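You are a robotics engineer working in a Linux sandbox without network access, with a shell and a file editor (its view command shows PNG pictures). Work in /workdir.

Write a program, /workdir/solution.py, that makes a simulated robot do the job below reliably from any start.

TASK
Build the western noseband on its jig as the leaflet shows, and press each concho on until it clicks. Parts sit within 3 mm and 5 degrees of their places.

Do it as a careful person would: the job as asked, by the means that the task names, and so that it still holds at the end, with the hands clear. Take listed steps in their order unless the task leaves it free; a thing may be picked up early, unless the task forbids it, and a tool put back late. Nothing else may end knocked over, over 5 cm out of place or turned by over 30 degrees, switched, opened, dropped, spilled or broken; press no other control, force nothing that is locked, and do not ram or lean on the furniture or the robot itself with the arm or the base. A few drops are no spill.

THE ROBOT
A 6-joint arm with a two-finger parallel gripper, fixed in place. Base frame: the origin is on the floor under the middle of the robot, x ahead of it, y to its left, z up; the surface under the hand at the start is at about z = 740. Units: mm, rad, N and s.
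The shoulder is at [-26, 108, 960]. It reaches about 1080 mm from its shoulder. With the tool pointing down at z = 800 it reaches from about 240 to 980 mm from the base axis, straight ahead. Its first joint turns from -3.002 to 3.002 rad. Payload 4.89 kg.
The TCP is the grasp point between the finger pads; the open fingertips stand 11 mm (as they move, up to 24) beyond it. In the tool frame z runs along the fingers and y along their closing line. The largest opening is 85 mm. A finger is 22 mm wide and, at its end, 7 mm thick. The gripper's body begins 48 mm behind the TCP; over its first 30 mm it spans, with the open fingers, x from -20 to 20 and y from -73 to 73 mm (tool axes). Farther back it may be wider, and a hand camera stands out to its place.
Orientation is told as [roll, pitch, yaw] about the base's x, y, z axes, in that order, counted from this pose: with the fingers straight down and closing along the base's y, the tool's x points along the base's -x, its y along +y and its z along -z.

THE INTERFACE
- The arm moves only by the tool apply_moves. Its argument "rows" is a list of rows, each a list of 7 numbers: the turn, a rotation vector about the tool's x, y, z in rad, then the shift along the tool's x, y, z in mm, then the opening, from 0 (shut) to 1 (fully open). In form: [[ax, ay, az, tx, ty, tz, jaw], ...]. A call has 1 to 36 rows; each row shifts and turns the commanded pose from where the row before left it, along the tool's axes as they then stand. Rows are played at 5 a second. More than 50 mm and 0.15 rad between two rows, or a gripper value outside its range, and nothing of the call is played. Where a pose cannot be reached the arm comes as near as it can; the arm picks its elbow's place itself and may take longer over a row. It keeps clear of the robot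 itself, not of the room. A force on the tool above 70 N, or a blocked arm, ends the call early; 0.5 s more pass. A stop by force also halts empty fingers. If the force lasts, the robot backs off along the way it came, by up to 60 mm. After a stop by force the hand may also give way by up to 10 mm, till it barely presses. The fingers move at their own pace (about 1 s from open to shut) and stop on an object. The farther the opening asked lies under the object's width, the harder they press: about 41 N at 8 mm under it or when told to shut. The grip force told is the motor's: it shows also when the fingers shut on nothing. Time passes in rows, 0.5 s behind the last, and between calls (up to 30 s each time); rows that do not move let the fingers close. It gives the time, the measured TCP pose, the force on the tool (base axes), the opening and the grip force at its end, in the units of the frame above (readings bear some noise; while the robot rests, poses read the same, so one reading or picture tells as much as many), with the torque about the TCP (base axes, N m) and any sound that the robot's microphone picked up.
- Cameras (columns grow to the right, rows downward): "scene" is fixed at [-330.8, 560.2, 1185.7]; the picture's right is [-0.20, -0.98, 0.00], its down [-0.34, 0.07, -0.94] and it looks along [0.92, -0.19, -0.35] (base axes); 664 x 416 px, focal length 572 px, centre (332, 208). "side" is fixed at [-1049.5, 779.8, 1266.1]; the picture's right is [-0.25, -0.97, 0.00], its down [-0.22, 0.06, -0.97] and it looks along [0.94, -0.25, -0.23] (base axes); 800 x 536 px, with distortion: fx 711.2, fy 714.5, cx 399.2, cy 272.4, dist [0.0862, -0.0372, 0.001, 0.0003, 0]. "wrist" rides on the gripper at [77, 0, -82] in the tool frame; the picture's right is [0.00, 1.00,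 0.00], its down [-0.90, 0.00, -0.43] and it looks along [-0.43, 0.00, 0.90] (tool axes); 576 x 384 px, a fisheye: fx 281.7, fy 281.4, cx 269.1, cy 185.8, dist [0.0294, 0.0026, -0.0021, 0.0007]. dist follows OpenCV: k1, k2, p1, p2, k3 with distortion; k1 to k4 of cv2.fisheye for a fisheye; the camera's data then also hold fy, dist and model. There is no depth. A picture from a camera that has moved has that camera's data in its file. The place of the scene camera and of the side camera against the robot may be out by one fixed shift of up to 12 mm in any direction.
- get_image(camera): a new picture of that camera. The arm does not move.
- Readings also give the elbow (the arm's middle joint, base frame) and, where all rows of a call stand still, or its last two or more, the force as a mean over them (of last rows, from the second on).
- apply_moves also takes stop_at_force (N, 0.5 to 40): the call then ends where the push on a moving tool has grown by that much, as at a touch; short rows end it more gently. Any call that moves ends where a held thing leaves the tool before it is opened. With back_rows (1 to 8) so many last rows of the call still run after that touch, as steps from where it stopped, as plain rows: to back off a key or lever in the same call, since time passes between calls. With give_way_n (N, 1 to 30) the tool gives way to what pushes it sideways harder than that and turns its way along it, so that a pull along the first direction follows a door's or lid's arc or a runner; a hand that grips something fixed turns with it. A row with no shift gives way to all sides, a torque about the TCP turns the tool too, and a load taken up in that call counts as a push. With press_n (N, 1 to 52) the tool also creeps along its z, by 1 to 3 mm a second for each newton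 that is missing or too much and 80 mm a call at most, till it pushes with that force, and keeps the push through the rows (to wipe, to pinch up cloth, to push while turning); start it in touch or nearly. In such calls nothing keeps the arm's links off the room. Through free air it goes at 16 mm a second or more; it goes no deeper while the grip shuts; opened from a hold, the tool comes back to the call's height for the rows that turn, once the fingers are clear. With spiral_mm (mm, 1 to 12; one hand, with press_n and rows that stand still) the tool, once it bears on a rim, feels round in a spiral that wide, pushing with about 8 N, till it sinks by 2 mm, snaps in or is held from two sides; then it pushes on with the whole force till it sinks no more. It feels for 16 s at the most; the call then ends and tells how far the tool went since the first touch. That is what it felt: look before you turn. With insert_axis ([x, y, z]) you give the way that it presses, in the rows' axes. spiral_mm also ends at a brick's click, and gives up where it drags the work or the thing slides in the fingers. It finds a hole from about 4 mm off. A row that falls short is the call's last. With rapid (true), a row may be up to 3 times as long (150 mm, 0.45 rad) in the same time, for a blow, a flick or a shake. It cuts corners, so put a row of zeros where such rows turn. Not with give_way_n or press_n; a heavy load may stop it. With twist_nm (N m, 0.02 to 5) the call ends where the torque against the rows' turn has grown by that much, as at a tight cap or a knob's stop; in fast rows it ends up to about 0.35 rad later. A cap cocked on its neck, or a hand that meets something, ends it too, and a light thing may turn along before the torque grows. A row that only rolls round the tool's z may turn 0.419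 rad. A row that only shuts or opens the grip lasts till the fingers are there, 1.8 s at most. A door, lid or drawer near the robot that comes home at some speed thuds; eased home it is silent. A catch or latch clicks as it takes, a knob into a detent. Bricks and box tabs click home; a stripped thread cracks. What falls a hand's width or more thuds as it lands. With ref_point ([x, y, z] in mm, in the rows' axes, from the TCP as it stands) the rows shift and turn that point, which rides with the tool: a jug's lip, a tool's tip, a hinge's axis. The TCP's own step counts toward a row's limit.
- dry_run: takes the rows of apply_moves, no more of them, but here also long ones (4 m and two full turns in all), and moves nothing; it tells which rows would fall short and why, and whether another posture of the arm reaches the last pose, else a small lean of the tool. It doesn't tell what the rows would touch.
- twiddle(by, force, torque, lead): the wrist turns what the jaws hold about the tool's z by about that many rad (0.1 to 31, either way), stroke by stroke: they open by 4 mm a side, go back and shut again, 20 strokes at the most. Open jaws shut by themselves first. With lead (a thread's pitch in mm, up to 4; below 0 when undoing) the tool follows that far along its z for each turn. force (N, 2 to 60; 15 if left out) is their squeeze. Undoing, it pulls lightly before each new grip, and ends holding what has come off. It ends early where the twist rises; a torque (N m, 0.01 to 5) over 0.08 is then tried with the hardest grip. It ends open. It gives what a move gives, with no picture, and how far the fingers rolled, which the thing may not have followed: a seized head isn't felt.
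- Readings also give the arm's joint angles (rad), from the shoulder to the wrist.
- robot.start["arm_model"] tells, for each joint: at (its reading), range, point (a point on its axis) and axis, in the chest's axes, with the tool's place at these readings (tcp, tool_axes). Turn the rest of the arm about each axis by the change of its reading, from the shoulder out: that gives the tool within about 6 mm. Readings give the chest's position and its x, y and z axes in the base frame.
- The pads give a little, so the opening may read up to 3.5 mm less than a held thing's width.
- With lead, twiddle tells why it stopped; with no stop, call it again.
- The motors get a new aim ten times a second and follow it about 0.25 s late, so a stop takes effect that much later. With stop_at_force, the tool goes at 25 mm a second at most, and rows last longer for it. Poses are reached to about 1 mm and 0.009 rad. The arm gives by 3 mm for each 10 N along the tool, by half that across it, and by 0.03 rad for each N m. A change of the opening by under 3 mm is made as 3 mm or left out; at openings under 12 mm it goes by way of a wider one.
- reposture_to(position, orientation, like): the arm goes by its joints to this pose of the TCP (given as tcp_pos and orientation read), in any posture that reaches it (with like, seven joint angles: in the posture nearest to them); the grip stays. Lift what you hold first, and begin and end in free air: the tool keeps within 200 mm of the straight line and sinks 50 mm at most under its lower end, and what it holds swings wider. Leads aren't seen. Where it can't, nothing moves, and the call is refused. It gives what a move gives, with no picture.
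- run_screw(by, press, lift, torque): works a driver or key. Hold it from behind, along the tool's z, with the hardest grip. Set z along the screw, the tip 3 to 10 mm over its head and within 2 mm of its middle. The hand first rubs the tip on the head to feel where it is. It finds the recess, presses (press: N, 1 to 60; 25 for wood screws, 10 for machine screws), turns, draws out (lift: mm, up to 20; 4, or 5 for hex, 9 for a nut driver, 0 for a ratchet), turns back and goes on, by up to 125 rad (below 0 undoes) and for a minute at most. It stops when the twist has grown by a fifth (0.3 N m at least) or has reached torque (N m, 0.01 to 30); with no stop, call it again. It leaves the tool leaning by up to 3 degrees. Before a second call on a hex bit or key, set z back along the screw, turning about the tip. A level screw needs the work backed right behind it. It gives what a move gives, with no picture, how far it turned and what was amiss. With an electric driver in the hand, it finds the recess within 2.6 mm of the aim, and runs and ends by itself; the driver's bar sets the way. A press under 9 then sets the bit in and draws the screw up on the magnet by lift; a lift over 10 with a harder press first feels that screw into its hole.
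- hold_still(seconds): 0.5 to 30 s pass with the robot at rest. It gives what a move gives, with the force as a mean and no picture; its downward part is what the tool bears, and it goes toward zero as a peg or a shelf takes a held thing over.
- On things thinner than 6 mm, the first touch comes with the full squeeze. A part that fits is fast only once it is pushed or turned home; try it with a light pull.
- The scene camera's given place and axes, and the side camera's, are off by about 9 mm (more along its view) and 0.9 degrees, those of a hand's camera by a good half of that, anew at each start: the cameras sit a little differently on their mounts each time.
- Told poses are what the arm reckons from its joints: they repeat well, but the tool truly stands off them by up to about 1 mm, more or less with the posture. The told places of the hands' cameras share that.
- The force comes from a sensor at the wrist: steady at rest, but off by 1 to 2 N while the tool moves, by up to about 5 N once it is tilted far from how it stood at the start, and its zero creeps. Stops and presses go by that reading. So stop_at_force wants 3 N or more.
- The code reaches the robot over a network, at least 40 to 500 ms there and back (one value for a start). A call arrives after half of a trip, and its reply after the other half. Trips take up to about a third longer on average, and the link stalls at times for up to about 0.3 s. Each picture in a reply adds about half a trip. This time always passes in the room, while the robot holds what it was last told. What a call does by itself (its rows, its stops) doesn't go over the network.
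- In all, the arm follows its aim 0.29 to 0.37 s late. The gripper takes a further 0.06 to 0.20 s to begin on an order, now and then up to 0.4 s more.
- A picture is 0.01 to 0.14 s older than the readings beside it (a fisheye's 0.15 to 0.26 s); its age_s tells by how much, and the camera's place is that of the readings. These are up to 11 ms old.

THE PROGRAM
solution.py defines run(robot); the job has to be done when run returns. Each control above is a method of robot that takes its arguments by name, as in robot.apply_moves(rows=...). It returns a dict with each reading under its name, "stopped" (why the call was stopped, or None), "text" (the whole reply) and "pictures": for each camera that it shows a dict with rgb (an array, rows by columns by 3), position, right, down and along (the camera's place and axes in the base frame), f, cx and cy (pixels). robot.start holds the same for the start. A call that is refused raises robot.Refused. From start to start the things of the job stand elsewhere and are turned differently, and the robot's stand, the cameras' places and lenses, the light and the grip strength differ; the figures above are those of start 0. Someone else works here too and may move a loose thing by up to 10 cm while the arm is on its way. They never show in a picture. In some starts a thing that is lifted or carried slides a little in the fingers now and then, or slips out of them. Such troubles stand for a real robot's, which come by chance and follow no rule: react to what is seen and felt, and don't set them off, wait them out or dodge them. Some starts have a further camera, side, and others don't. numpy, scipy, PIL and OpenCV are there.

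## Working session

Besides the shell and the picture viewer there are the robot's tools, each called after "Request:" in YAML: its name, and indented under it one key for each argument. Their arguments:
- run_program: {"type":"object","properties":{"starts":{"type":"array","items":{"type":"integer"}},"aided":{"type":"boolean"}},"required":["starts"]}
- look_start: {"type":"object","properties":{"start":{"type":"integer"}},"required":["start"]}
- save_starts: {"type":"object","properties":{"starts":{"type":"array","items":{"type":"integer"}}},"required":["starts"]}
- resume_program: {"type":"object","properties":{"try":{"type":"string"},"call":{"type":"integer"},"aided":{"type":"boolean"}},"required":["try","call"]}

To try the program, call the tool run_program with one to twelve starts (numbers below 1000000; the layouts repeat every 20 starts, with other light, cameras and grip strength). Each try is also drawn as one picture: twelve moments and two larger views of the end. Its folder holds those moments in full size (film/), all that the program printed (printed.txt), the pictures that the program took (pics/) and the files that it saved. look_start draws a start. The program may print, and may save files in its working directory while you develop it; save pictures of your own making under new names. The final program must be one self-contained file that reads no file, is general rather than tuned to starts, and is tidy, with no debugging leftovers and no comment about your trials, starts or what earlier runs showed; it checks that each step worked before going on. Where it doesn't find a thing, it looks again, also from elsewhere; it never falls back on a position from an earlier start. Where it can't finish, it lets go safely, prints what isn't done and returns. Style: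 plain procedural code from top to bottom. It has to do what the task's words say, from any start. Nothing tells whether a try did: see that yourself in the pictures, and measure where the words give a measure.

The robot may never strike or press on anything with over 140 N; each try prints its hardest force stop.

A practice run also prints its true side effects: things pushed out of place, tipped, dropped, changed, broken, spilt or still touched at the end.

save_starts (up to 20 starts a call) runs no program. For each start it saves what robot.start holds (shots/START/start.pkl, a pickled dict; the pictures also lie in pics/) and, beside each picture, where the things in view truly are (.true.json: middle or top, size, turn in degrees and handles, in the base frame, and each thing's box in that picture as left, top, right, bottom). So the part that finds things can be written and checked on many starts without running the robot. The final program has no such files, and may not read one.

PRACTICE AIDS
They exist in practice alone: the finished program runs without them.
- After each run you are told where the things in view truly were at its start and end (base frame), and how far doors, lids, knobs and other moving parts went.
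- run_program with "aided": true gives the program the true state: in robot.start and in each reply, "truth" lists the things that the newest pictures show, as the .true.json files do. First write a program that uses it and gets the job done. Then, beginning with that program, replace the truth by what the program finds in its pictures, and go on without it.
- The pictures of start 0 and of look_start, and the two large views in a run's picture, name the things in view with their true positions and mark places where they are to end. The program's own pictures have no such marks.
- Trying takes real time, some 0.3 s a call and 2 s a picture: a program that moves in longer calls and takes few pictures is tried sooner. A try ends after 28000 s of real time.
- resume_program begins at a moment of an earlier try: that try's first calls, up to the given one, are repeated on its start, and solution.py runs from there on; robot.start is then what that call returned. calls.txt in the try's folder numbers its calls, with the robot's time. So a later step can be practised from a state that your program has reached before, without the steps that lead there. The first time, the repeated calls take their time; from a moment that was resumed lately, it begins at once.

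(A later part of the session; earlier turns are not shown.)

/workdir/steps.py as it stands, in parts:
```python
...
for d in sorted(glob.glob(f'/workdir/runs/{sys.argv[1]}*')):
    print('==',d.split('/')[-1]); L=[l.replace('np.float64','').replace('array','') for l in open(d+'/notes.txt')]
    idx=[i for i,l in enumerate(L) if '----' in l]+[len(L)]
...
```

Request:
run_program:
  starts: [200,201,205,206,207,209,210,211,212,214,215,216]

```text
start 200: the program ran to its end; ended at 1240 s after 745 calls; force stops 0; side effects: none; picture: runs/052_start200/film.png
truly, at the start (base frame, mm): noseband jig middle [621.0, 322.0, 750.0], turned 21.0 degrees; rivet post middle [294.0, 460.0, 750.0], turned -148.0 degrees; rivet post middle [443.0, 462.0, 759.0], turned 118.0 degrees; rivet post middle [284.0, 610.0, 759.0], turned 47.0 degrees; rivet post middle [375.0, 397.0, 759.0], turned 37.0 degrees; rivet post middle [426.0, 426.0, 759.0], turned -33.0 degrees; black backing strap middle [483.0, 660.0, 760.0], turned -45.0 degrees; tan stitched strap middle [908.0, 212.0, 760.0], turned -42.0 degrees; turquoise diamond middle [850.0, 148.0, 759.0], turned -42.0 degrees; black rosette middle [357.0, 664.0, 759.0], turned -45.0 degrees; black rosette middle [778.0, 214.0, 759.0], turned -42.0 degrees; red rosette middle [422.0, 599.0, 759.0], turned -45.0 degrees; red rosette middle [923.0, 83.0, 759.0], turned -42.0 degrees; natural rosette middle [487.0, 534.0, 759.0], turned -45.0 degrees; dee clip middle [330.0, 580.0, 761.0], turned -45.0 degrees; dee clip middle [408.0, 503.0, 761.0], turned -45.0 degrees
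truly, at the end (base frame, mm): noseband jig middle [621.0, 322.0, 750.0], turned 21.0 degrees; rivet post middle [565.0, 302.0, 767.0], turned 180.0 degrees; rivet post middle [678.0, 344.0, 767.0], turned 97.0 degrees; rivet post middle [517.0, 283.0, 767.0], turned -23.0 degrees; rivet post middle [621.0, 322.0, 767.0], turned 14.0 degrees; rivet post middle [726.0, 362.0, 767.0], turned -56.0 degrees; black backing strap middle [621.0, 322.0, 762.0], turned 20.0 degrees; tan stitched strap middle [622.0, 322.0, 765.0], turned 20.0 degrees; turquoise diamond middle [622.0, 322.0, 768.0], turned 20.0 degrees; black rosette middle [678.0, 344.0, 768.0], turned -79.0 degrees; black rosette middle [566.0, 301.0, 768.0], turned -19.0 degrees; red rosette middle [678.0, 344.0, 771.0], turned -99.0 degrees; red rosette middle [565.0, 302.0, 771.0], turned -38.0 degrees; natural rosette middle [621.0, 323.0, 771.0], turned -79.0 degrees; dee clip middle [502.0, 278.0, 770.0], turned -162.0 degrees; dee clip middle [740.0, 368.0, 770.0], turned 21.0 degrees
post: the part slipped out of the fingers
post: the fingers missed the part
post: something is in the way of the fingers
post: the part slipped out of the fingers
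post: something is in the way of the fingers
post: the part does not go onto its seat
The noseband is complete.

start 201: the program ran to its end; ended at 1071 s after 588 calls; force stops 0; side effects: none; picture: runs/052_start201/film.png
truly, at the start (base frame, mm): noseband jig middle [605.0, 562.0, 750.0], turned -45.0 degrees; rivet post middle [201.0, 691.0, 750.0], turned 1.0 degrees; rivet post middle [245.0, 786.0, 759.0], turned -67.0 degrees; rivet post middle [311.0, 693.0, 759.0], turned -60.0 degrees; rivet post middle [332.0, 611.0, 759.0], turned -108.0 degrees; rivet post middle [380.0, 615.0, 759.0], turned -180.0 degrees; black backing strap middle [448.0, 837.0, 760.0], turned -45.0 degrees; tan stitched strap middle [888.0, 367.0, 760.0], turned -48.0 degrees; turquoise diamond middle [824.0, 310.0, 759.0], turned -48.0 degrees; black rosette middle [322.0, 841.0, 759.0], turned -45.0 degrees; black rosette middle [759.0, 383.0, 759.0], turned -48.0 degrees; red rosette middle [387.0, 776.0, 759.0], turned -45.0 degrees; red rosette middle [889.0, 237.0, 759.0], turned -48.0 degrees; natural rosette middle [452.0, 711.0, 759.0], turned -45.0 degrees; dee clip middle [295.0, 757.0, 761.0], turned -45.0 degrees; dee clip middle [373.0, 679.0, 761.0], turned -45.0 degrees
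truly, at the end (base frame, mm): noseband jig middle [605.0, 562.0, 750.0], turned -45.0 degrees; rivet post middle [525.0, 642.0, 767.0], turned -23.0 degrees; rivet post middle [562.0, 605.0, 767.0], turned -94.0 degrees; rivet post middle [604.0, 563.0, 767.0], turned -80.0 degrees; rivet post middle [648.0, 520.0, 767.0], turned -132.0 degrees; rivet post middle [685.0, 483.0, 767.0], turned 155.0 degrees; black backing strap middle [605.0, 563.0, 762.0], turned -45.0 degrees; tan stitched strap middle [605.0, 562.0, 765.0], turned -45.0 degrees; turquoise diamond middle [604.0, 563.0, 768.0], turned -45.0 degrees; black rosette middle [648.0, 519.0, 768.0], turned -144.0 degrees; black rosette middle [563.0, 605.0, 768.0], turned 53.0 degrees; red rosette middle [648.0, 520.0, 771.0], turned -143.0 degrees; red rosette middle [562.0, 606.0, 771.0], turned 53.0 degrees; natural rosette middle [605.0, 563.0, 771.0], turned 16.0 degrees; dee clip middle [696.0, 473.0, 770.0], turned -44.0 degrees; dee clip middle [514.0, 652.0, 770.0], turned 137.0 degrees
The noseband is complete.

start 205: the program ran to its end; ended at 1194 s after 632 calls; force stops 0; side effects: none; picture: runs/052_start205/film.png
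truly, at the start (base frame, mm): noseband jig middle [640.0, 456.0, 750.0], turned -45.0 degrees; rivet post middle [227.0, 598.0, 752.0], turned 176.0 degrees; rivet post middle [327.0, 497.0, 750.0], turned -166.0 degrees; rivet post middle [304.0, 542.0, 759.0], turned 74.0 degrees; rivet post middle [441.0, 512.0, 759.0], turned -86.0 degrees; rivet post middle [266.0, 669.0, 759.0], turned -100.0 degrees; black backing strap middle [483.0, 730.0, 760.0], turned -45.0 degrees; tan stitched strap middle [917.0, 276.0, 760.0], turned -46.0 degrees; turquoise diamond middle [855.0, 217.0, 759.0], turned -46.0 degrees; black rosette middle [357.0, 735.0, 759.0], turned -45.0 degrees; black rosette middle [787.0, 288.0, 759.0], turned -46.0 degrees; red rosette middle [422.0, 670.0, 759.0], turned -45.0 degrees; red rosette middle [923.0, 146.0, 759.0], turned -46.0 degrees; natural rosette middle [487.0, 605.0, 759.0], turned -45.0 degrees; dee clip middle [330.0, 651.0, 761.0], turned -45.0 degrees; dee clip middle [408.0, 573.0, 761.0], turned -45.0 degrees
truly, at the end (base frame, mm): noseband jig middle [640.0, 456.0, 750.0], turned -45.0 degrees; rivet post middle [561.0, 536.0, 767.0], turned 88.0 degrees; rivet post middle [683.0, 414.0, 767.0], turned -116.0 degrees; rivet post middle [640.0, 456.0, 767.0], turned 45.0 degrees; rivet post middle [720.0, 377.0, 767.0], turned -123.0 degrees; rivet post middle [597.0, 499.0, 767.0], turned -129.0 degrees; black backing strap middle [640.0, 456.0, 762.0], turned -45.0 degrees; tan stitched strap middle [640.0, 456.0, 765.0], turned -45.0 degrees; turquoise diamond middle [640.0, 455.0, 768.0], turned 134.0 degrees; black rosette middle [683.0, 413.0, 768.0], turned -144.0 degrees; black rosette middle [597.0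, 498.0, 768.0], turned -106.0 degrees; red rosette middle [597.0, 499.0, 771.0], turned -164.0 degrees; red rosette middle [683.0, 413.0, 771.0], turned -84.0 degrees; natural rosette middle [641.0, 456.0, 771.0], turned -126.0 degrees; dee clip middle [550.0, 547.0, 770.0], turned 135.0 degrees; dee clip middle [730.0, 366.0, 770.0], turned -46.0 degrees
post: the fingers missed the part
post: the part slipped out of the fingers
The noseband is complete.

start 206: the program ran to its end; ended at 1102 s after 625 calls; force stops 0; side effects: none; picture: runs/052_start206/film.png
truly, at the start (base frame, mm): noseband jig middle [605.0, 491.0, 750.0], turned -45.0 degrees; rivet post middle [210.0, 675.0, 759.0], turned -45.0 degrees; rivet post middle [355.0, 511.0, 759.0], turned -8.0 degrees; rivet post middle [202.0, 611.0, 745.0], turned 76.0 degrees; rivet post middle [267.0, 606.0, 759.0], turned 133.0 degrees; rivet post middle [231.0, 708.0, 759.0], turned 32.0 degrees; black backing strap middle [448.0, 766.0, 760.0], turned -45.0 degrees; tan stitched strap middle [870.0, 304.0, 760.0], turned -44.0 degrees; turquoise diamond middle [810.0, 243.0, 759.0], turned -44.0 degrees; black rosette middle [322.0, 770.0, 759.0], turned -45.0 degrees; black rosette middle [740.0, 312.0, 759.0], turned -44.0 degrees; red rosette middle [387.0, 705.0, 759.0], turned -45.0 degrees; red rosette middle [880.0, 174.0, 759.0], turned -44.0 degrees; natural rosette middle [452.0, 640.0, 759.0], turned -45.0 degrees; dee clip middle [295.0, 686.0, 761.0], turned -45.0 degrees; dee clip middle [373.0, 609.0, 761.0], turned -45.0 degrees
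truly, at the end (base frame, mm): noseband jig middle [605.0, 491.0, 750.0], turned -45.0 degrees; rivet post middle [525.0, 571.0, 767.0], turned -73.0 degrees; rivet post middle [684.0, 412.0, 767.0], turned -35.0 degrees; rivet post middle [605.0, 491.0, 767.0], turned 109.0 degrees; rivet post middle [648.0, 449.0, 767.0], turned 113.0 degrees; rivet post middle [562.0, 534.0, 767.0], turned 2.0 degrees; black backing strap middle [605.0, 492.0, 762.0], turned -45.0 degrees; tan stitched strap middle [605.0, 491.0, 765.0], turned -45.0 degrees; turquoise diamond middle [605.0, 491.0, 768.0], turned 134.0 degrees; black rosette middle [648.0, 449.0, 768.0], turned -144.0 degrees; black rosette middle [562.0, 534.0, 768.0], turned 54.0 degrees; red rosette middle [647.0, 449.0, 771.0], turned -144.0 degrees; red rosette middle [563.0, 535.0, 771.0], turned 96.0 degrees; natural rosette middle [605.0, 491.0, 771.0], turned -144.0 degrees; dee clip middle [515.0, 582.0, 770.0], turned 134.0 degrees; dee clip middle [695.0, 402.0, 770.0], turned -45.0 degrees
The noseband is complete.

start 207: the program ran to its end; ended at 1141 s after 661 calls; force stops 0; side effects: none; picture: runs/052_start207/film.png
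truly, at the start (base frame, mm): noseband jig middle [675.0, 421.0, 750.0], turned -45.0 degrees; rivet post middle [376.0, 433.0, 745.0], turned -46.0 degrees; rivet post middle [288.0, 535.0, 750.0], turned 57.0 degrees; rivet post middle [451.0, 458.0, 759.0], turned 45.0 degrees; rivet post middle [236.0, 578.0, 745.0], turned 78.0 degrees; rivet post middle [320.0, 561.0, 759.0], turned -176.0 degrees; black backing strap middle [518.0, 695.0, 760.0], turned -45.0 degrees; tan stitched strap middle [950.0, 264.0, 760.0], turned -45.0 degrees; turquoise diamond middle [889.0, 203.0, 759.0], turned -45.0 degrees; black rosette middle [392.0, 699.0, 759.0], turned -45.0 degrees; black rosette middle [820.0, 272.0, 759.0], turned -45.0 degrees; red rosette middle [458.0, 634.0, 759.0], turned -45.0 degrees; red rosette middle [958.0, 134.0, 759.0], turned -45.0 degrees; natural rosette middle [523.0, 569.0, 759.0], turned -45.0 degrees; dee clip middle [366.0, 616.0, 761.0], turned -45.0 degrees; dee clip middle [443.0, 538.0, 761.0], turned -45.0 degrees
truly, at the end (base frame, mm): noseband jig middle [675.0, 421.0, 750.0], turned -45.0 degrees; rivet post middle [719.0, 378.0, 767.0], turned -172.0 degrees; rivet post middle [634.0, 463.0, 767.0], turned 32.0 degrees; rivet post middle [755.0, 342.0, 767.0], turned 20.0 degrees; rivet post middle [597.0, 500.0, 767.0], turned 102.0 degrees; rivet post middle [676.0, 421.0, 767.0], turned -124.0 degrees; black backing strap middle [676.0, 422.0, 762.0], turned -45.0 degrees; tan stitched strap middle [676.0, 421.0, 765.0], turned -45.0 degrees; turquoise diamond middle [677.0, 421.0, 768.0], turned 134.0 degrees; black rosette middle [719.0, 379.0, 768.0], turned -162.0 degrees; black rosette middle [634.0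, 463.0, 768.0], turned -126.0 degrees; red rosette middle [634.0, 463.0, 771.0], turned -144.0 degrees; red rosette middle [719.0, 379.0, 771.0], turned -102.0 degrees; natural rosette middle [676.0, 421.0, 771.0], turned -125.0 degrees; dee clip middle [766.0, 332.0, 770.0], turned -45.0 degrees; dee clip middle [586.0, 511.0, 770.0], turned 135.0 degrees
post: the fingers missed the part
The noseband is complete.

start 209: the program ran to its end; ended at 1250 s after 698 calls; force stops 0; side effects: none; picture: runs/052_start209/film.png
truly, at the start (base frame, mm): noseband jig middle [640.0, 456.0, 750.0], turned -45.0 degrees; rivet post middle [325.0, 518.0, 759.0], turned 156.0 degrees; rivet post middle [272.0, 583.0, 759.0], turned 70.0 degrees; rivet post middle [262.0, 677.0, 759.0], turned 112.0 degrees; rivet post middle [383.0, 503.0, 759.0], turned -150.0 degrees; rivet post middle [358.0, 605.0, 759.0], turned 114.0 degrees; black backing strap middle [483.0, 730.0, 760.0], turned -45.0 degrees; tan stitched strap middle [919.0, 263.0, 760.0], turned -47.0 degrees; turquoise diamond middle [856.0, 205.0, 759.0], turned -47.0 degrees; black rosette middle [357.0, 735.0, 759.0], turned -45.0 degrees; black rosette middle [789.0, 277.0, 759.0], turned -47.0 degrees; red rosette middle [422.0, 670.0, 759.0], turned -45.0 degrees; red rosette middle [922.0, 133.0, 759.0], turned -47.0 degrees; natural rosette middle [487.0, 605.0, 759.0], turned -45.0 degrees; dee clip middle [330.0, 651.0, 761.0], turned -45.0 degrees; dee clip middle [408.0, 573.0, 761.0], turned -45.0 degrees
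truly, at the end (base frame, mm): noseband jig middle [640.0, 456.0, 750.0], turned -45.0 degrees; rivet post middle [683.0, 414.0, 767.0], turned 127.0 degrees; rivet post middle [598.0, 499.0, 767.0], turned 43.0 degrees; rivet post middle [561.0, 536.0, 767.0], turned 83.0 degrees; rivet post middle [720.0, 377.0, 767.0], turned -89.0 degrees; rivet post middle [641.0, 456.0, 767.0], turned 89.0 degrees; black backing strap middle [641.0, 456.0, 762.0], turned -45.0 degrees; tan stitched strap middle [641.0, 456.0, 765.0], turned -45.0 degrees; turquoise diamond middle [641.0, 455.0, 768.0], turned 134.0 degrees; black rosette middle [683.0, 414.0, 768.0], turned -163.0 degrees; black rosette middle [598.0, 499.0, 768.0], turned -105.0 degrees; red rosette middle [599.0, 499.0, 771.0], turned -163.0 degrees; red rosette middle [683.0, 413.0, 771.0], turned -84.0 degrees; natural rosette middle [640.0, 456.0, 771.0], turned -145.0 degrees; dee clip middle [730.0, 366.0, 770.0], turned -46.0 degrees; dee clip middle [550.0, 546.0, 770.0], turned 136.0 degrees
post: the fingers missed the part
brass concho: the part slipped out of the fingers
The noseband is complete.

start 210: the program ran to its end; ended at 1042 s after 599 calls; force stops 0; side effects: none; picture: runs/052_start210/film.png
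truly, at the start (base frame, mm): noseband jig middle [607.0, 366.0, 750.0], turned -132.0 degrees; rivet post middle [270.0, 569.0, 759.0], turned -167.0 degrees; rivet post middle [348.0, 406.0, 752.0], turned 164.0 degrees; rivet post middle [361.0, 530.0, 759.0], turned 13.0 degrees; rivet post middle [411.0, 446.0, 759.0], turned 61.0 degrees; rivet post middle [316.0, 438.0, 750.0], turned 85.0 degrees; black backing strap middle [483.0, 660.0, 760.0], turned -45.0 degrees; tan stitched strap middle [883.0, 239.0, 760.0], turned -43.0 degrees; turquoise diamond middle [824.0, 176.0, 759.0], turned -43.0 degrees; black rosette middle [357.0, 664.0, 759.0], turned -45.0 degrees; black rosette middle [753.0, 243.0, 759.0], turned -43.0 degrees; red rosette middle [422.0, 599.0, 759.0], turned -45.0 degrees; red rosette middle [896.0, 109.0, 759.0], turned -43.0 degrees; natural rosette middle [487.0, 534.0, 759.0], turned -45.0 degrees; dee clip middle [330.0, 580.0, 761.0], turned -45.0 degrees; dee clip middle [408.0, 503.0, 761.0], turned -45.0 degrees
truly, at the end (base frame, mm): noseband jig middle [607.0, 366.0, 750.0], turned -132.0 degrees; rivet post middle [684.0, 448.0, 767.0], turned 158.0 degrees; rivet post middle [568.0, 321.0, 767.0], turned 52.0 degrees; rivet post middle [649.0, 410.0, 767.0], turned -12.0 degrees; rivet post middle [533.0, 283.0, 767.0], turned 40.0 degrees; rivet post middle [608.0, 366.0, 767.0], turned 59.0 degrees; black backing strap middle [608.0, 366.0, 762.0], turned -132.0 degrees; tan stitched strap middle [608.0, 366.0, 765.0], turned -132.0 degrees; turquoise diamond middle [609.0, 366.0, 768.0], turned -133.0 degrees; black rosette middle [568.0, 321.0, 768.0], turned -52.0 degrees; black rosette middle [648.0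, 410.0, 768.0], turned -33.0 degrees; red rosette middle [649.0, 410.0, 771.0], turned -72.0 degrees; red rosette middle [568.0, 321.0, 771.0], turned -11.0 degrees; natural rosette middle [608.0, 366.0, 771.0], turned -52.0 degrees; dee clip middle [694.0, 459.0, 770.0], turned 48.0 degrees; dee clip middle [522.0, 272.0, 770.0], turned -135.0 degrees
The noseband is complete.

start 211: the program ran to its end; ended at 1315 s after 783 calls; force stops 0; side effects: none; picture: runs/052_start211/film.png
truly, at the start (base frame, mm): noseband jig middle [605.0, 350.0, 750.0], turned -45.0 degrees; rivet post middle [212.0, 467.0, 750.0], turned -65.0 degrees; rivet post middle [257.0, 427.0, 752.0], turned -115.0 degrees; rivet post middle [312.0, 473.0, 759.0], turned -9.0 degrees; rivet post middle [191.0, 515.0, 759.0], turned 115.0 degrees; rivet post middle [290.0, 396.0, 750.0], turned -171.0 degrees; black backing strap middle [448.0, 624.0, 760.0], turned -45.0 degrees; tan stitched strap middle [870.0, 164.0, 760.0], turned -45.0 degrees; turquoise diamond middle [809.0, 103.0, 759.0], turned -45.0 degrees; black rosette middle [322.0, 629.0, 759.0], turned -45.0 degrees; black rosette middle [740.0, 173.0, 759.0], turned -45.0 degrees; red rosette middle [387.0, 564.0, 759.0], turned -45.0 degrees; red rosette middle [878.0, 34.0, 759.0], turned -45.0 degrees; natural rosette middle [452.0, 499.0, 759.0], turned -45.0 degrees; dee clip middle [295.0, 545.0, 761.0], turned -45.0 degrees; dee clip middle [373.0, 467.0, 761.0], turned -45.0 degrees
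truly, at the end (base frame, mm): noseband jig middle [605.0, 350.0, 750.0], turned -45.0 degrees; rivet post middle [563.0, 392.0, 767.0], turned -99.0 degrees; rivet post middle [605.0, 350.0, 767.0], turned 123.0 degrees; rivet post middle [648.0, 308.0, 767.0], turned 7.0 degrees; rivet post middle [526.0, 429.0, 767.0], turned 80.0 degrees; rivet post middle [685.0, 271.0, 767.0], turned 151.0 degrees; black backing strap middle [605.0, 350.0, 762.0], turned -45.0 degrees; tan stitched strap middle [605.0, 350.0, 765.0], turned -45.0 degrees; turquoise diamond middle [605.0, 350.0, 768.0], turned 134.0 degrees; black rosette middle [648.0, 308.0, 768.0], turned -144.0 degrees; black rosette middle [563.0, 392.0, 768.0], turned -85.0 degrees; red rosette middle [563.0, 393.0, 771.0], turned -145.0 degrees; red rosette middle [648.0, 308.0, 771.0], turned -84.0 degrees; natural rosette middle [606.0, 350.0, 771.0], turned -146.0 degrees; dee clip middle [515.0, 441.0, 770.0], turned 135.0 degrees; dee clip middle [695.0, 260.0, 770.0], turned -47.0 degrees
post: the part slipped out of the fingers
post: something is in the way of the fingers
post: something is in the way of the fingers
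star concho: the part slipped out of the fingers
star concho: something is in the way of the fingers
star concho: something is in the way of the fingers
brass concho: the part slipped out of the fingers
The noseband is complete.

start 212: the program ran to its end; ended at 1272 s after 646 calls; force stops 0; side effects: none; picture: runs/052_start212/film.png
truly, at the start (base frame, mm): noseband jig middle [553.0, 499.0, 750.0], turned -125.0 degrees; rivet post middle [139.0, 673.0, 745.0], turned -49.0 degrees; rivet post middle [219.0, 638.0, 759.0], turned 51.0 degrees; rivet post middle [373.0, 588.0, 759.0], turned -161.0 degrees; rivet post middle [218.0, 709.0, 759.0], turned -53.0 degrees; rivet post middle [234.0, 580.0, 745.0], turned -165.0 degrees; black backing strap middle [412.0, 801.0, 760.0], turned -45.0 degrees; tan stitched strap middle [841.0, 337.0, 760.0], turned -47.0 degrees; turquoise diamond middle [777.0, 279.0, 759.0], turned -47.0 degrees; black rosette middle [286.0, 805.0, 759.0], turned -45.0 degrees; black rosette middle [711.0, 351.0, 759.0], turned -47.0 degrees; red rosette middle [351.0, 740.0, 759.0], turned -45.0 degrees; red rosette middle [844.0, 207.0, 759.0], turned -47.0 degrees; natural rosette middle [416.0, 675.0, 759.0], turned -45.0 degrees; dee clip middle [260.0, 722.0, 761.0], turned -45.0 degrees; dee clip middle [337.0, 644.0, 761.0], turned -45.0 degrees
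truly, at the end (base frame, mm): noseband jig middle [553.0, 499.0, 750.0], turned -125.0 degrees; rivet post middle [618.0, 591.0, 767.0], turned -136.0 degrees; rivet post middle [554.0, 499.0, 767.0], turned 21.0 degrees; rivet post middle [489.0, 408.0, 767.0], turned 179.0 degrees; rivet post middle [588.0, 548.0, 767.0], turned -84.0 degrees; rivet post middle [519.0, 451.0, 767.0], turned -46.0 degrees; black backing strap middle [554.0, 499.0, 762.0], turned -125.0 degrees; tan stitched strap middle [554.0, 499.0, 765.0], turned -125.0 degrees; turquoise diamond middle [554.0, 500.0, 768.0], turned -125.0 degrees; black rosette middle [519.0, 451.0, 768.0], turned -44.0 degrees; black rosette middle [587.0, 549.0, 768.0], turned -27.0 degrees; red rosette middle [519.0, 450.0, 771.0], turned -44.0 degrees; red rosette middle [588.0, 549.0, 771.0], turned -27.0 degrees; natural rosette middle [553.0, 500.0, 771.0], turned -64.0 degrees; dee clip middle [480.0, 396.0, 770.0], turned -126.0 degrees; dee clip middle [626.0, 604.0, 770.0], turned 55.0 degrees
The noseband is complete.

start 214: the program ran to its end; ended at 989 s after 571 calls; force stops 0; side effects: none; picture: runs/052_start214/film.png
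truly, at the start (base frame, mm): noseband jig middle [569.0, 456.0, 750.0], turned -45.0 degrees; rivet post middle [202.0, 694.0, 759.0], turned 152.0 degrees; rivet post middle [185.0, 619.0, 759.0], turned -9.0 degrees; rivet post middle [284.0, 598.0, 759.0], turned -106.0 degrees; rivet post middle [213.0, 538.0, 750.0], turned -33.0 degrees; rivet post middle [327.0, 513.0, 759.0], turned -157.0 degrees; black backing strap middle [412.0, 730.0, 760.0], turned -45.0 degrees; tan stitched strap middle [859.0, 266.0, 760.0], turned -47.0 degrees; turquoise diamond middle [795.0, 208.0, 759.0], turned -47.0 degrees; black rosette middle [286.0, 735.0, 759.0], turned -45.0 degrees; black rosette middle [729.0, 280.0, 759.0], turned -47.0 degrees; red rosette middle [351.0, 670.0, 759.0], turned -45.0 degrees; red rosette middle [862.0, 135.0, 759.0], turned -47.0 degrees; natural rosette middle [416.0, 605.0, 759.0], turned -45.0 degrees; dee clip middle [260.0, 651.0, 761.0], turned -45.0 degrees; dee clip middle [337.0, 573.0, 761.0], turned -45.0 degrees
truly, at the end (base frame, mm): noseband jig middle [569.0, 456.0, 750.0], turned -45.0 degrees; rivet post middle [526.0, 499.0, 767.0], turned 121.0 degrees; rivet post middle [490.0, 535.0, 767.0], turned -36.0 degrees; rivet post middle [612.0, 414.0, 767.0], turned -138.0 degrees; rivet post middle [569.0, 456.0, 767.0], turned -66.0 degrees; rivet post middle [649.0, 377.0, 767.0], turned 172.0 degrees; black backing strap middle [570.0, 456.0, 762.0], turned -45.0 degrees; tan stitched strap middle [570.0, 456.0, 765.0], turned -45.0 degrees; turquoise diamond middle [570.0, 456.0, 768.0], turned 135.0 degrees; black rosette middle [612.0, 414.0, 768.0], turned -143.0 degrees; black rosette middle [526.0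, 499.0, 768.0], turned 73.0 degrees; red rosette middle [526.0, 500.0, 771.0], turned 15.0 degrees; red rosette middle [612.0, 413.0, 771.0], turned -83.0 degrees; natural rosette middle [570.0, 456.0, 771.0], turned -144.0 degrees; dee clip middle [479.0, 546.0, 770.0], turned 135.0 degrees; dee clip middle [660.0, 366.0, 770.0], turned -46.0 degrees
The noseband is complete.

start 215: the program ran to its end; ended at 1059 s after 601 calls; force stops 0; side effects: none; picture: runs/052_start215/film.png
truly, at the start (base frame, mm): noseband jig middle [564.0, 404.0, 750.0], turned -135.0 degrees; rivet post middle [153.0, 711.0, 759.0], turned 115.0 degrees; rivet post middle [95.0, 659.0, 752.0], turned -43.0 degrees; rivet post middle [245.0, 566.0, 759.0], turned -125.0 degrees; rivet post middle [336.0, 535.0, 759.0], turned 127.0 degrees; rivet post middle [247.0, 629.0, 759.0], turned 26.0 degrees; black backing strap middle [377.0, 766.0, 760.0], turned -45.0 degrees; tan stitched strap middle [806.0, 307.0, 760.0], turned -45.0 degrees; turquoise diamond middle [746.0, 246.0, 759.0], turned -45.0 degrees; black rosette middle [251.0, 770.0, 759.0], turned -45.0 degrees; black rosette middle [676.0, 315.0, 759.0], turned -45.0 degrees; red rosette middle [316.0, 705.0, 759.0], turned -45.0 degrees; red rosette middle [815.0, 177.0, 759.0], turned -45.0 degrees; natural rosette middle [381.0, 640.0, 759.0], turned -45.0 degrees; dee clip middle [224.0, 686.0, 761.0], turned -45.0 degrees; dee clip middle [302.0, 609.0, 761.0], turned -45.0 degrees
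truly, at the end (base frame, mm): noseband jig middle [564.0, 404.0, 750.0], turned -135.0 degrees; rivet post middle [607.0, 446.0, 767.0], turned 72.0 degrees; rivet post middle [644.0, 483.0, 767.0], turned -145.0 degrees; rivet post middle [522.0, 362.0, 767.0], turned -158.0 degrees; rivet post middle [485.0, 325.0, 767.0], turned 101.0 degrees; rivet post middle [564.0, 404.0, 767.0], turned -11.0 degrees; black backing strap middle [564.0, 403.0, 762.0], turned 45.0 degrees; tan stitched strap middle [564.0, 404.0, 765.0], turned 45.0 degrees; turquoise diamond middle [565.0, 404.0, 768.0], turned 45.0 degrees; black rosette middle [522.0, 362.0, 768.0], turned -76.0 degrees; black rosette middle [607.0, 446.0, 768.0], turned -36.0 degrees; red rosette middle [522.0, 361.0, 771.0], turned -55.0 degrees; red rosette middle [607.0, 446.0, 771.0], turned 4.0 degrees; natural rosette middle [564.0, 404.0, 771.0], turned -55.0 degrees; dee clip middle [473.0, 315.0, 770.0], turned -136.0 degrees; dee clip middle [654.0, 494.0, 770.0], turned 45.0 degrees
The noseband is complete.

start 216: the program ran to its end; ended at 1037 s after 637 calls; force stops 0; side effects: none; picture: runs/052_start216/film.png
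truly, at the start (base frame, mm): noseband jig middle [675.0, 491.0, 750.0], turned -45.0 degrees; rivet post middle [273.0, 608.0, 745.0], turned -49.0 degrees; rivet post middle [304.0, 714.0, 759.0], turned -111.0 degrees; rivet post middle [417.0, 482.0, 750.0], turned 129.0 degrees; rivet post middle [319.0, 648.0, 759.0], turned -15.0 degrees; rivet post middle [346.0, 598.0, 759.0], turned -55.0 degrees; black backing strap middle [518.0, 766.0, 760.0], turned -45.0 degrees; tan stitched strap middle [950.0, 310.0, 760.0], turned -46.0 degrees; turquoise diamond middle [888.0, 250.0, 759.0], turned -46.0 degrees; black rosette middle [392.0, 770.0, 759.0], turned -45.0 degrees; black rosette middle [820.0, 321.0, 759.0], turned -46.0 degrees; red rosette middle [458.0, 705.0, 759.0], turned -45.0 degrees; red rosette middle [956.0, 179.0, 759.0], turned -46.0 degrees; natural rosette middle [523.0, 640.0, 759.0], turned -45.0 degrees; dee clip middle [366.0, 686.0, 761.0], turned -45.0 degrees; dee clip middle [443.0, 609.0, 761.0], turned -45.0 degrees
truly, at the end (base frame, mm): noseband jig middle [675.0, 491.0, 750.0], turned -45.0 degrees; rivet post middle [634.0, 534.0, 767.0], turned -148.0 degrees; rivet post middle [596.0, 571.0, 767.0], turned -134.0 degrees; rivet post middle [755.0, 412.0, 767.0], turned 101.0 degrees; rivet post middle [676.0, 491.0, 767.0], turned 36.0 degrees; rivet post middle [719.0, 449.0, 767.0], turned -80.0 degrees; black backing strap middle [675.0, 492.0, 762.0], turned -45.0 degrees; tan stitched strap middle [677.0, 492.0, 765.0], turned -45.0 degrees; turquoise diamond middle [676.0, 491.0, 768.0], turned 135.0 degrees; black rosette middle [719.0, 449.0, 768.0], turned -144.0 degrees; black rosette middle [634.0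, 534.0, 768.0], turned -126.0 degrees; red rosette middle [719.0, 450.0, 771.0], turned -144.0 degrees; red rosette middle [634.0, 534.0, 771.0], turned -85.0 degrees; natural rosette middle [676.0, 492.0, 771.0], turned -144.0 degrees; dee clip middle [766.0, 402.0, 770.0], turned -45.0 degrees; dee clip middle [585.0, 582.0, 770.0], turned 135.0 degrees
post: the fingers missed the part
The noseband is complete.
```

```bash
cd /workdir && python3 steps.py 052 | cut -c1-250; for s in 205 207 209 216; do echo == $s; sed 's/np.float64//g; s/array//g; s/  */ /g' runs/052_start$s/notes.txt | grep -v "force on the tool changed" | grep -B3 -A3 "MISHAP the fingers missed" | cut -c1-150; done; grep -h "dee twist" runs/052*/notes.txt | awk '{printf "%s ", $4}'
```

```text
== 052_start200
36 post 197 : z10 g !slipped z9 g !missed z10 !in z9 g !slipped z10 !in z9 g !seat J z9 g z17
== 052_start201
== 052_start205
36 post 46 : z5L45 g UP z-1 g z17
127 post 39 : z-1 g !missed z-0 g z17
166 post 39 : z9 g !slipped z9 g z17
== 052_start206
84 post 50 : z7L109 g UP z-1 g z17
== 052_start207
36 post 47 : z9L109 g UP z-0 g z17
109 post 39 : z10 g !missed z9 g z17
148 post 49 : z8L109 g UP z0 g z17
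== 052_start209
133 post 40 : z9 g !missed z9 g z17
312 dee clip 46 : z16L27 g UP z1 g z27
556 brass concho 102 : z16 g !slipped z16L180 g UP z12L84 g UP z-1 g z34 z33
== 052_start210
106 post 52 : z5L36 g UP z1 g z18
== 052_start211
82 post 50 : z5L45 g UP z0 g z18
132 post 102 : z9 g !slipped z10 !in z9 !in z9 g UP z0 g z18
508 star concho 116 : z17 g !slipped z9 !in z10 !in z10 g UP z9 g z35 z33
685 brass concho 57 : z17 g !slipped z17 g z34 z33
== 052_start212
36 post 51 : z7L111 g UP z9 g z17
134 post 48 : z7L111 g UP z9 g z17
== 052_start214
== 052_start215
36 post 49 : z5L43 g UP z10 g z18
== 052_start216
56 post 46 : z11L110 g UP z2 g z20
102 post 37 : z11 g !missed z11 g z20
== 205
[127] ---- Step(name='post', along=60, height=-3)
[131] examine post (([326.76, 496.75, 739.46]), (0.0), (0.0)) 0.63 1.00
[137] gripped post [329.16 500.87 774.4 ] o[0.0, -0.005, 1.075] F[-0.2, -0.9, 0.1] w0.0/27.4 [329.12 501.16 774.59] None
[138] MISHAP the fingers missed the part
[143] candidates post [(1.6, 359, 433), (0.72, 440, 511)]
[147] examine post (([363.79, 434.85, 739.5 ]), (0.0), (0.0)) 0.73 1.00
[151] gripped post [368.4 432.52 774.83] o[-0.002, -0.005, -0.541] F[0.1, -0.5, 0.5] w4.7/31.2 [368.09 432.29 774.59] None
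== 207
[109] ---- Step(name='post', along=0, height=-3)
[113] examine post (([320.22, 561.54, 749.51]), (0.0), (0.0)) 0.65 1.00
[119] gripped post [322.26 565.64 780.98] o[0.002, 0.0, 1.131] F[0.0, 0.3, 0.3] w0.0/25.9 [322.32 566.08 781.41] None
[120] MISHAP the fingers missed the part
[125] candidates post [(1.21, 291, 624), (0.77, 452, 458), (0.61, 377, 436)]
[129] examine post (([291.51, 623.86, 749.2 ]), (0.0), (0.0)) 0.62 1.00
[134] gripped post [296.5 622.37 781.28] o[-0.003, 0.002, -0.279] F[-0.1, 0.5, 0.0] w4.8/28.9 [296.31 622.46 781.1 ] None
== 209
[133] ---- Step(name='post', along=112, height=-3)
[137] examine post (([383.44, 502.69, 748.8 ]), (0.0), (0.0)) 0.75 1.00
[142] gripped post [385.68 507.11 780.92] o[0.0, -0.002, 0.998] F[-0.3, 0.7, -0.3] w0.0/25.3 [386.14 506.9 780.69] None
[143] MISHAP the fingers missed the part
[148] candidates post [(1.29, 371, 566)]
[152] examine post (([370.74, 566.14, 748.86]), (0.0), (0.0)) 0.71 1.00
[155] felt 5.12 [-0.8, -0.4, 1.0]
== 216
[102] ---- Step(name='post', along=0, height=-3)
[106] examine post (([319.65, 649.83, 751.37]), (0.0), (0.0)) 0.61 1.00
[110] gripped post [321.42 654.56 783.82] o[0.005, -0.002, 1.194] F[-0.2, -0.3, 0.3] w0.0/25.5 [321.51 654.48 783.26] None
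[111] MISHAP the fingers missed the part
[116] candidates post [(1.25, 373, 647), (0.83, 412, 485), (0.7, 346, 598)]
[120] examine post (([374.47, 647.91, 750.53]), (0.0), (0.0)) 0.59 1.00
[124] gripped post [379.29 646.54 782.44] o[0.0, 0.005, -0.379] F[0.2, 0.1, 0.0] w4.8/29.3 [379.11 646.05 782.42] None
-2.86 -0.19 2.83 0.69 0.28 -1.17 -1.25 -0.16 0.45 0.36 1.15 -0.69 0.60 -1.24 0.13 -0.86 -0.13 -0.68 0.42 -0.75 0.85 -1.33 3.46 0.27 0.07 
```

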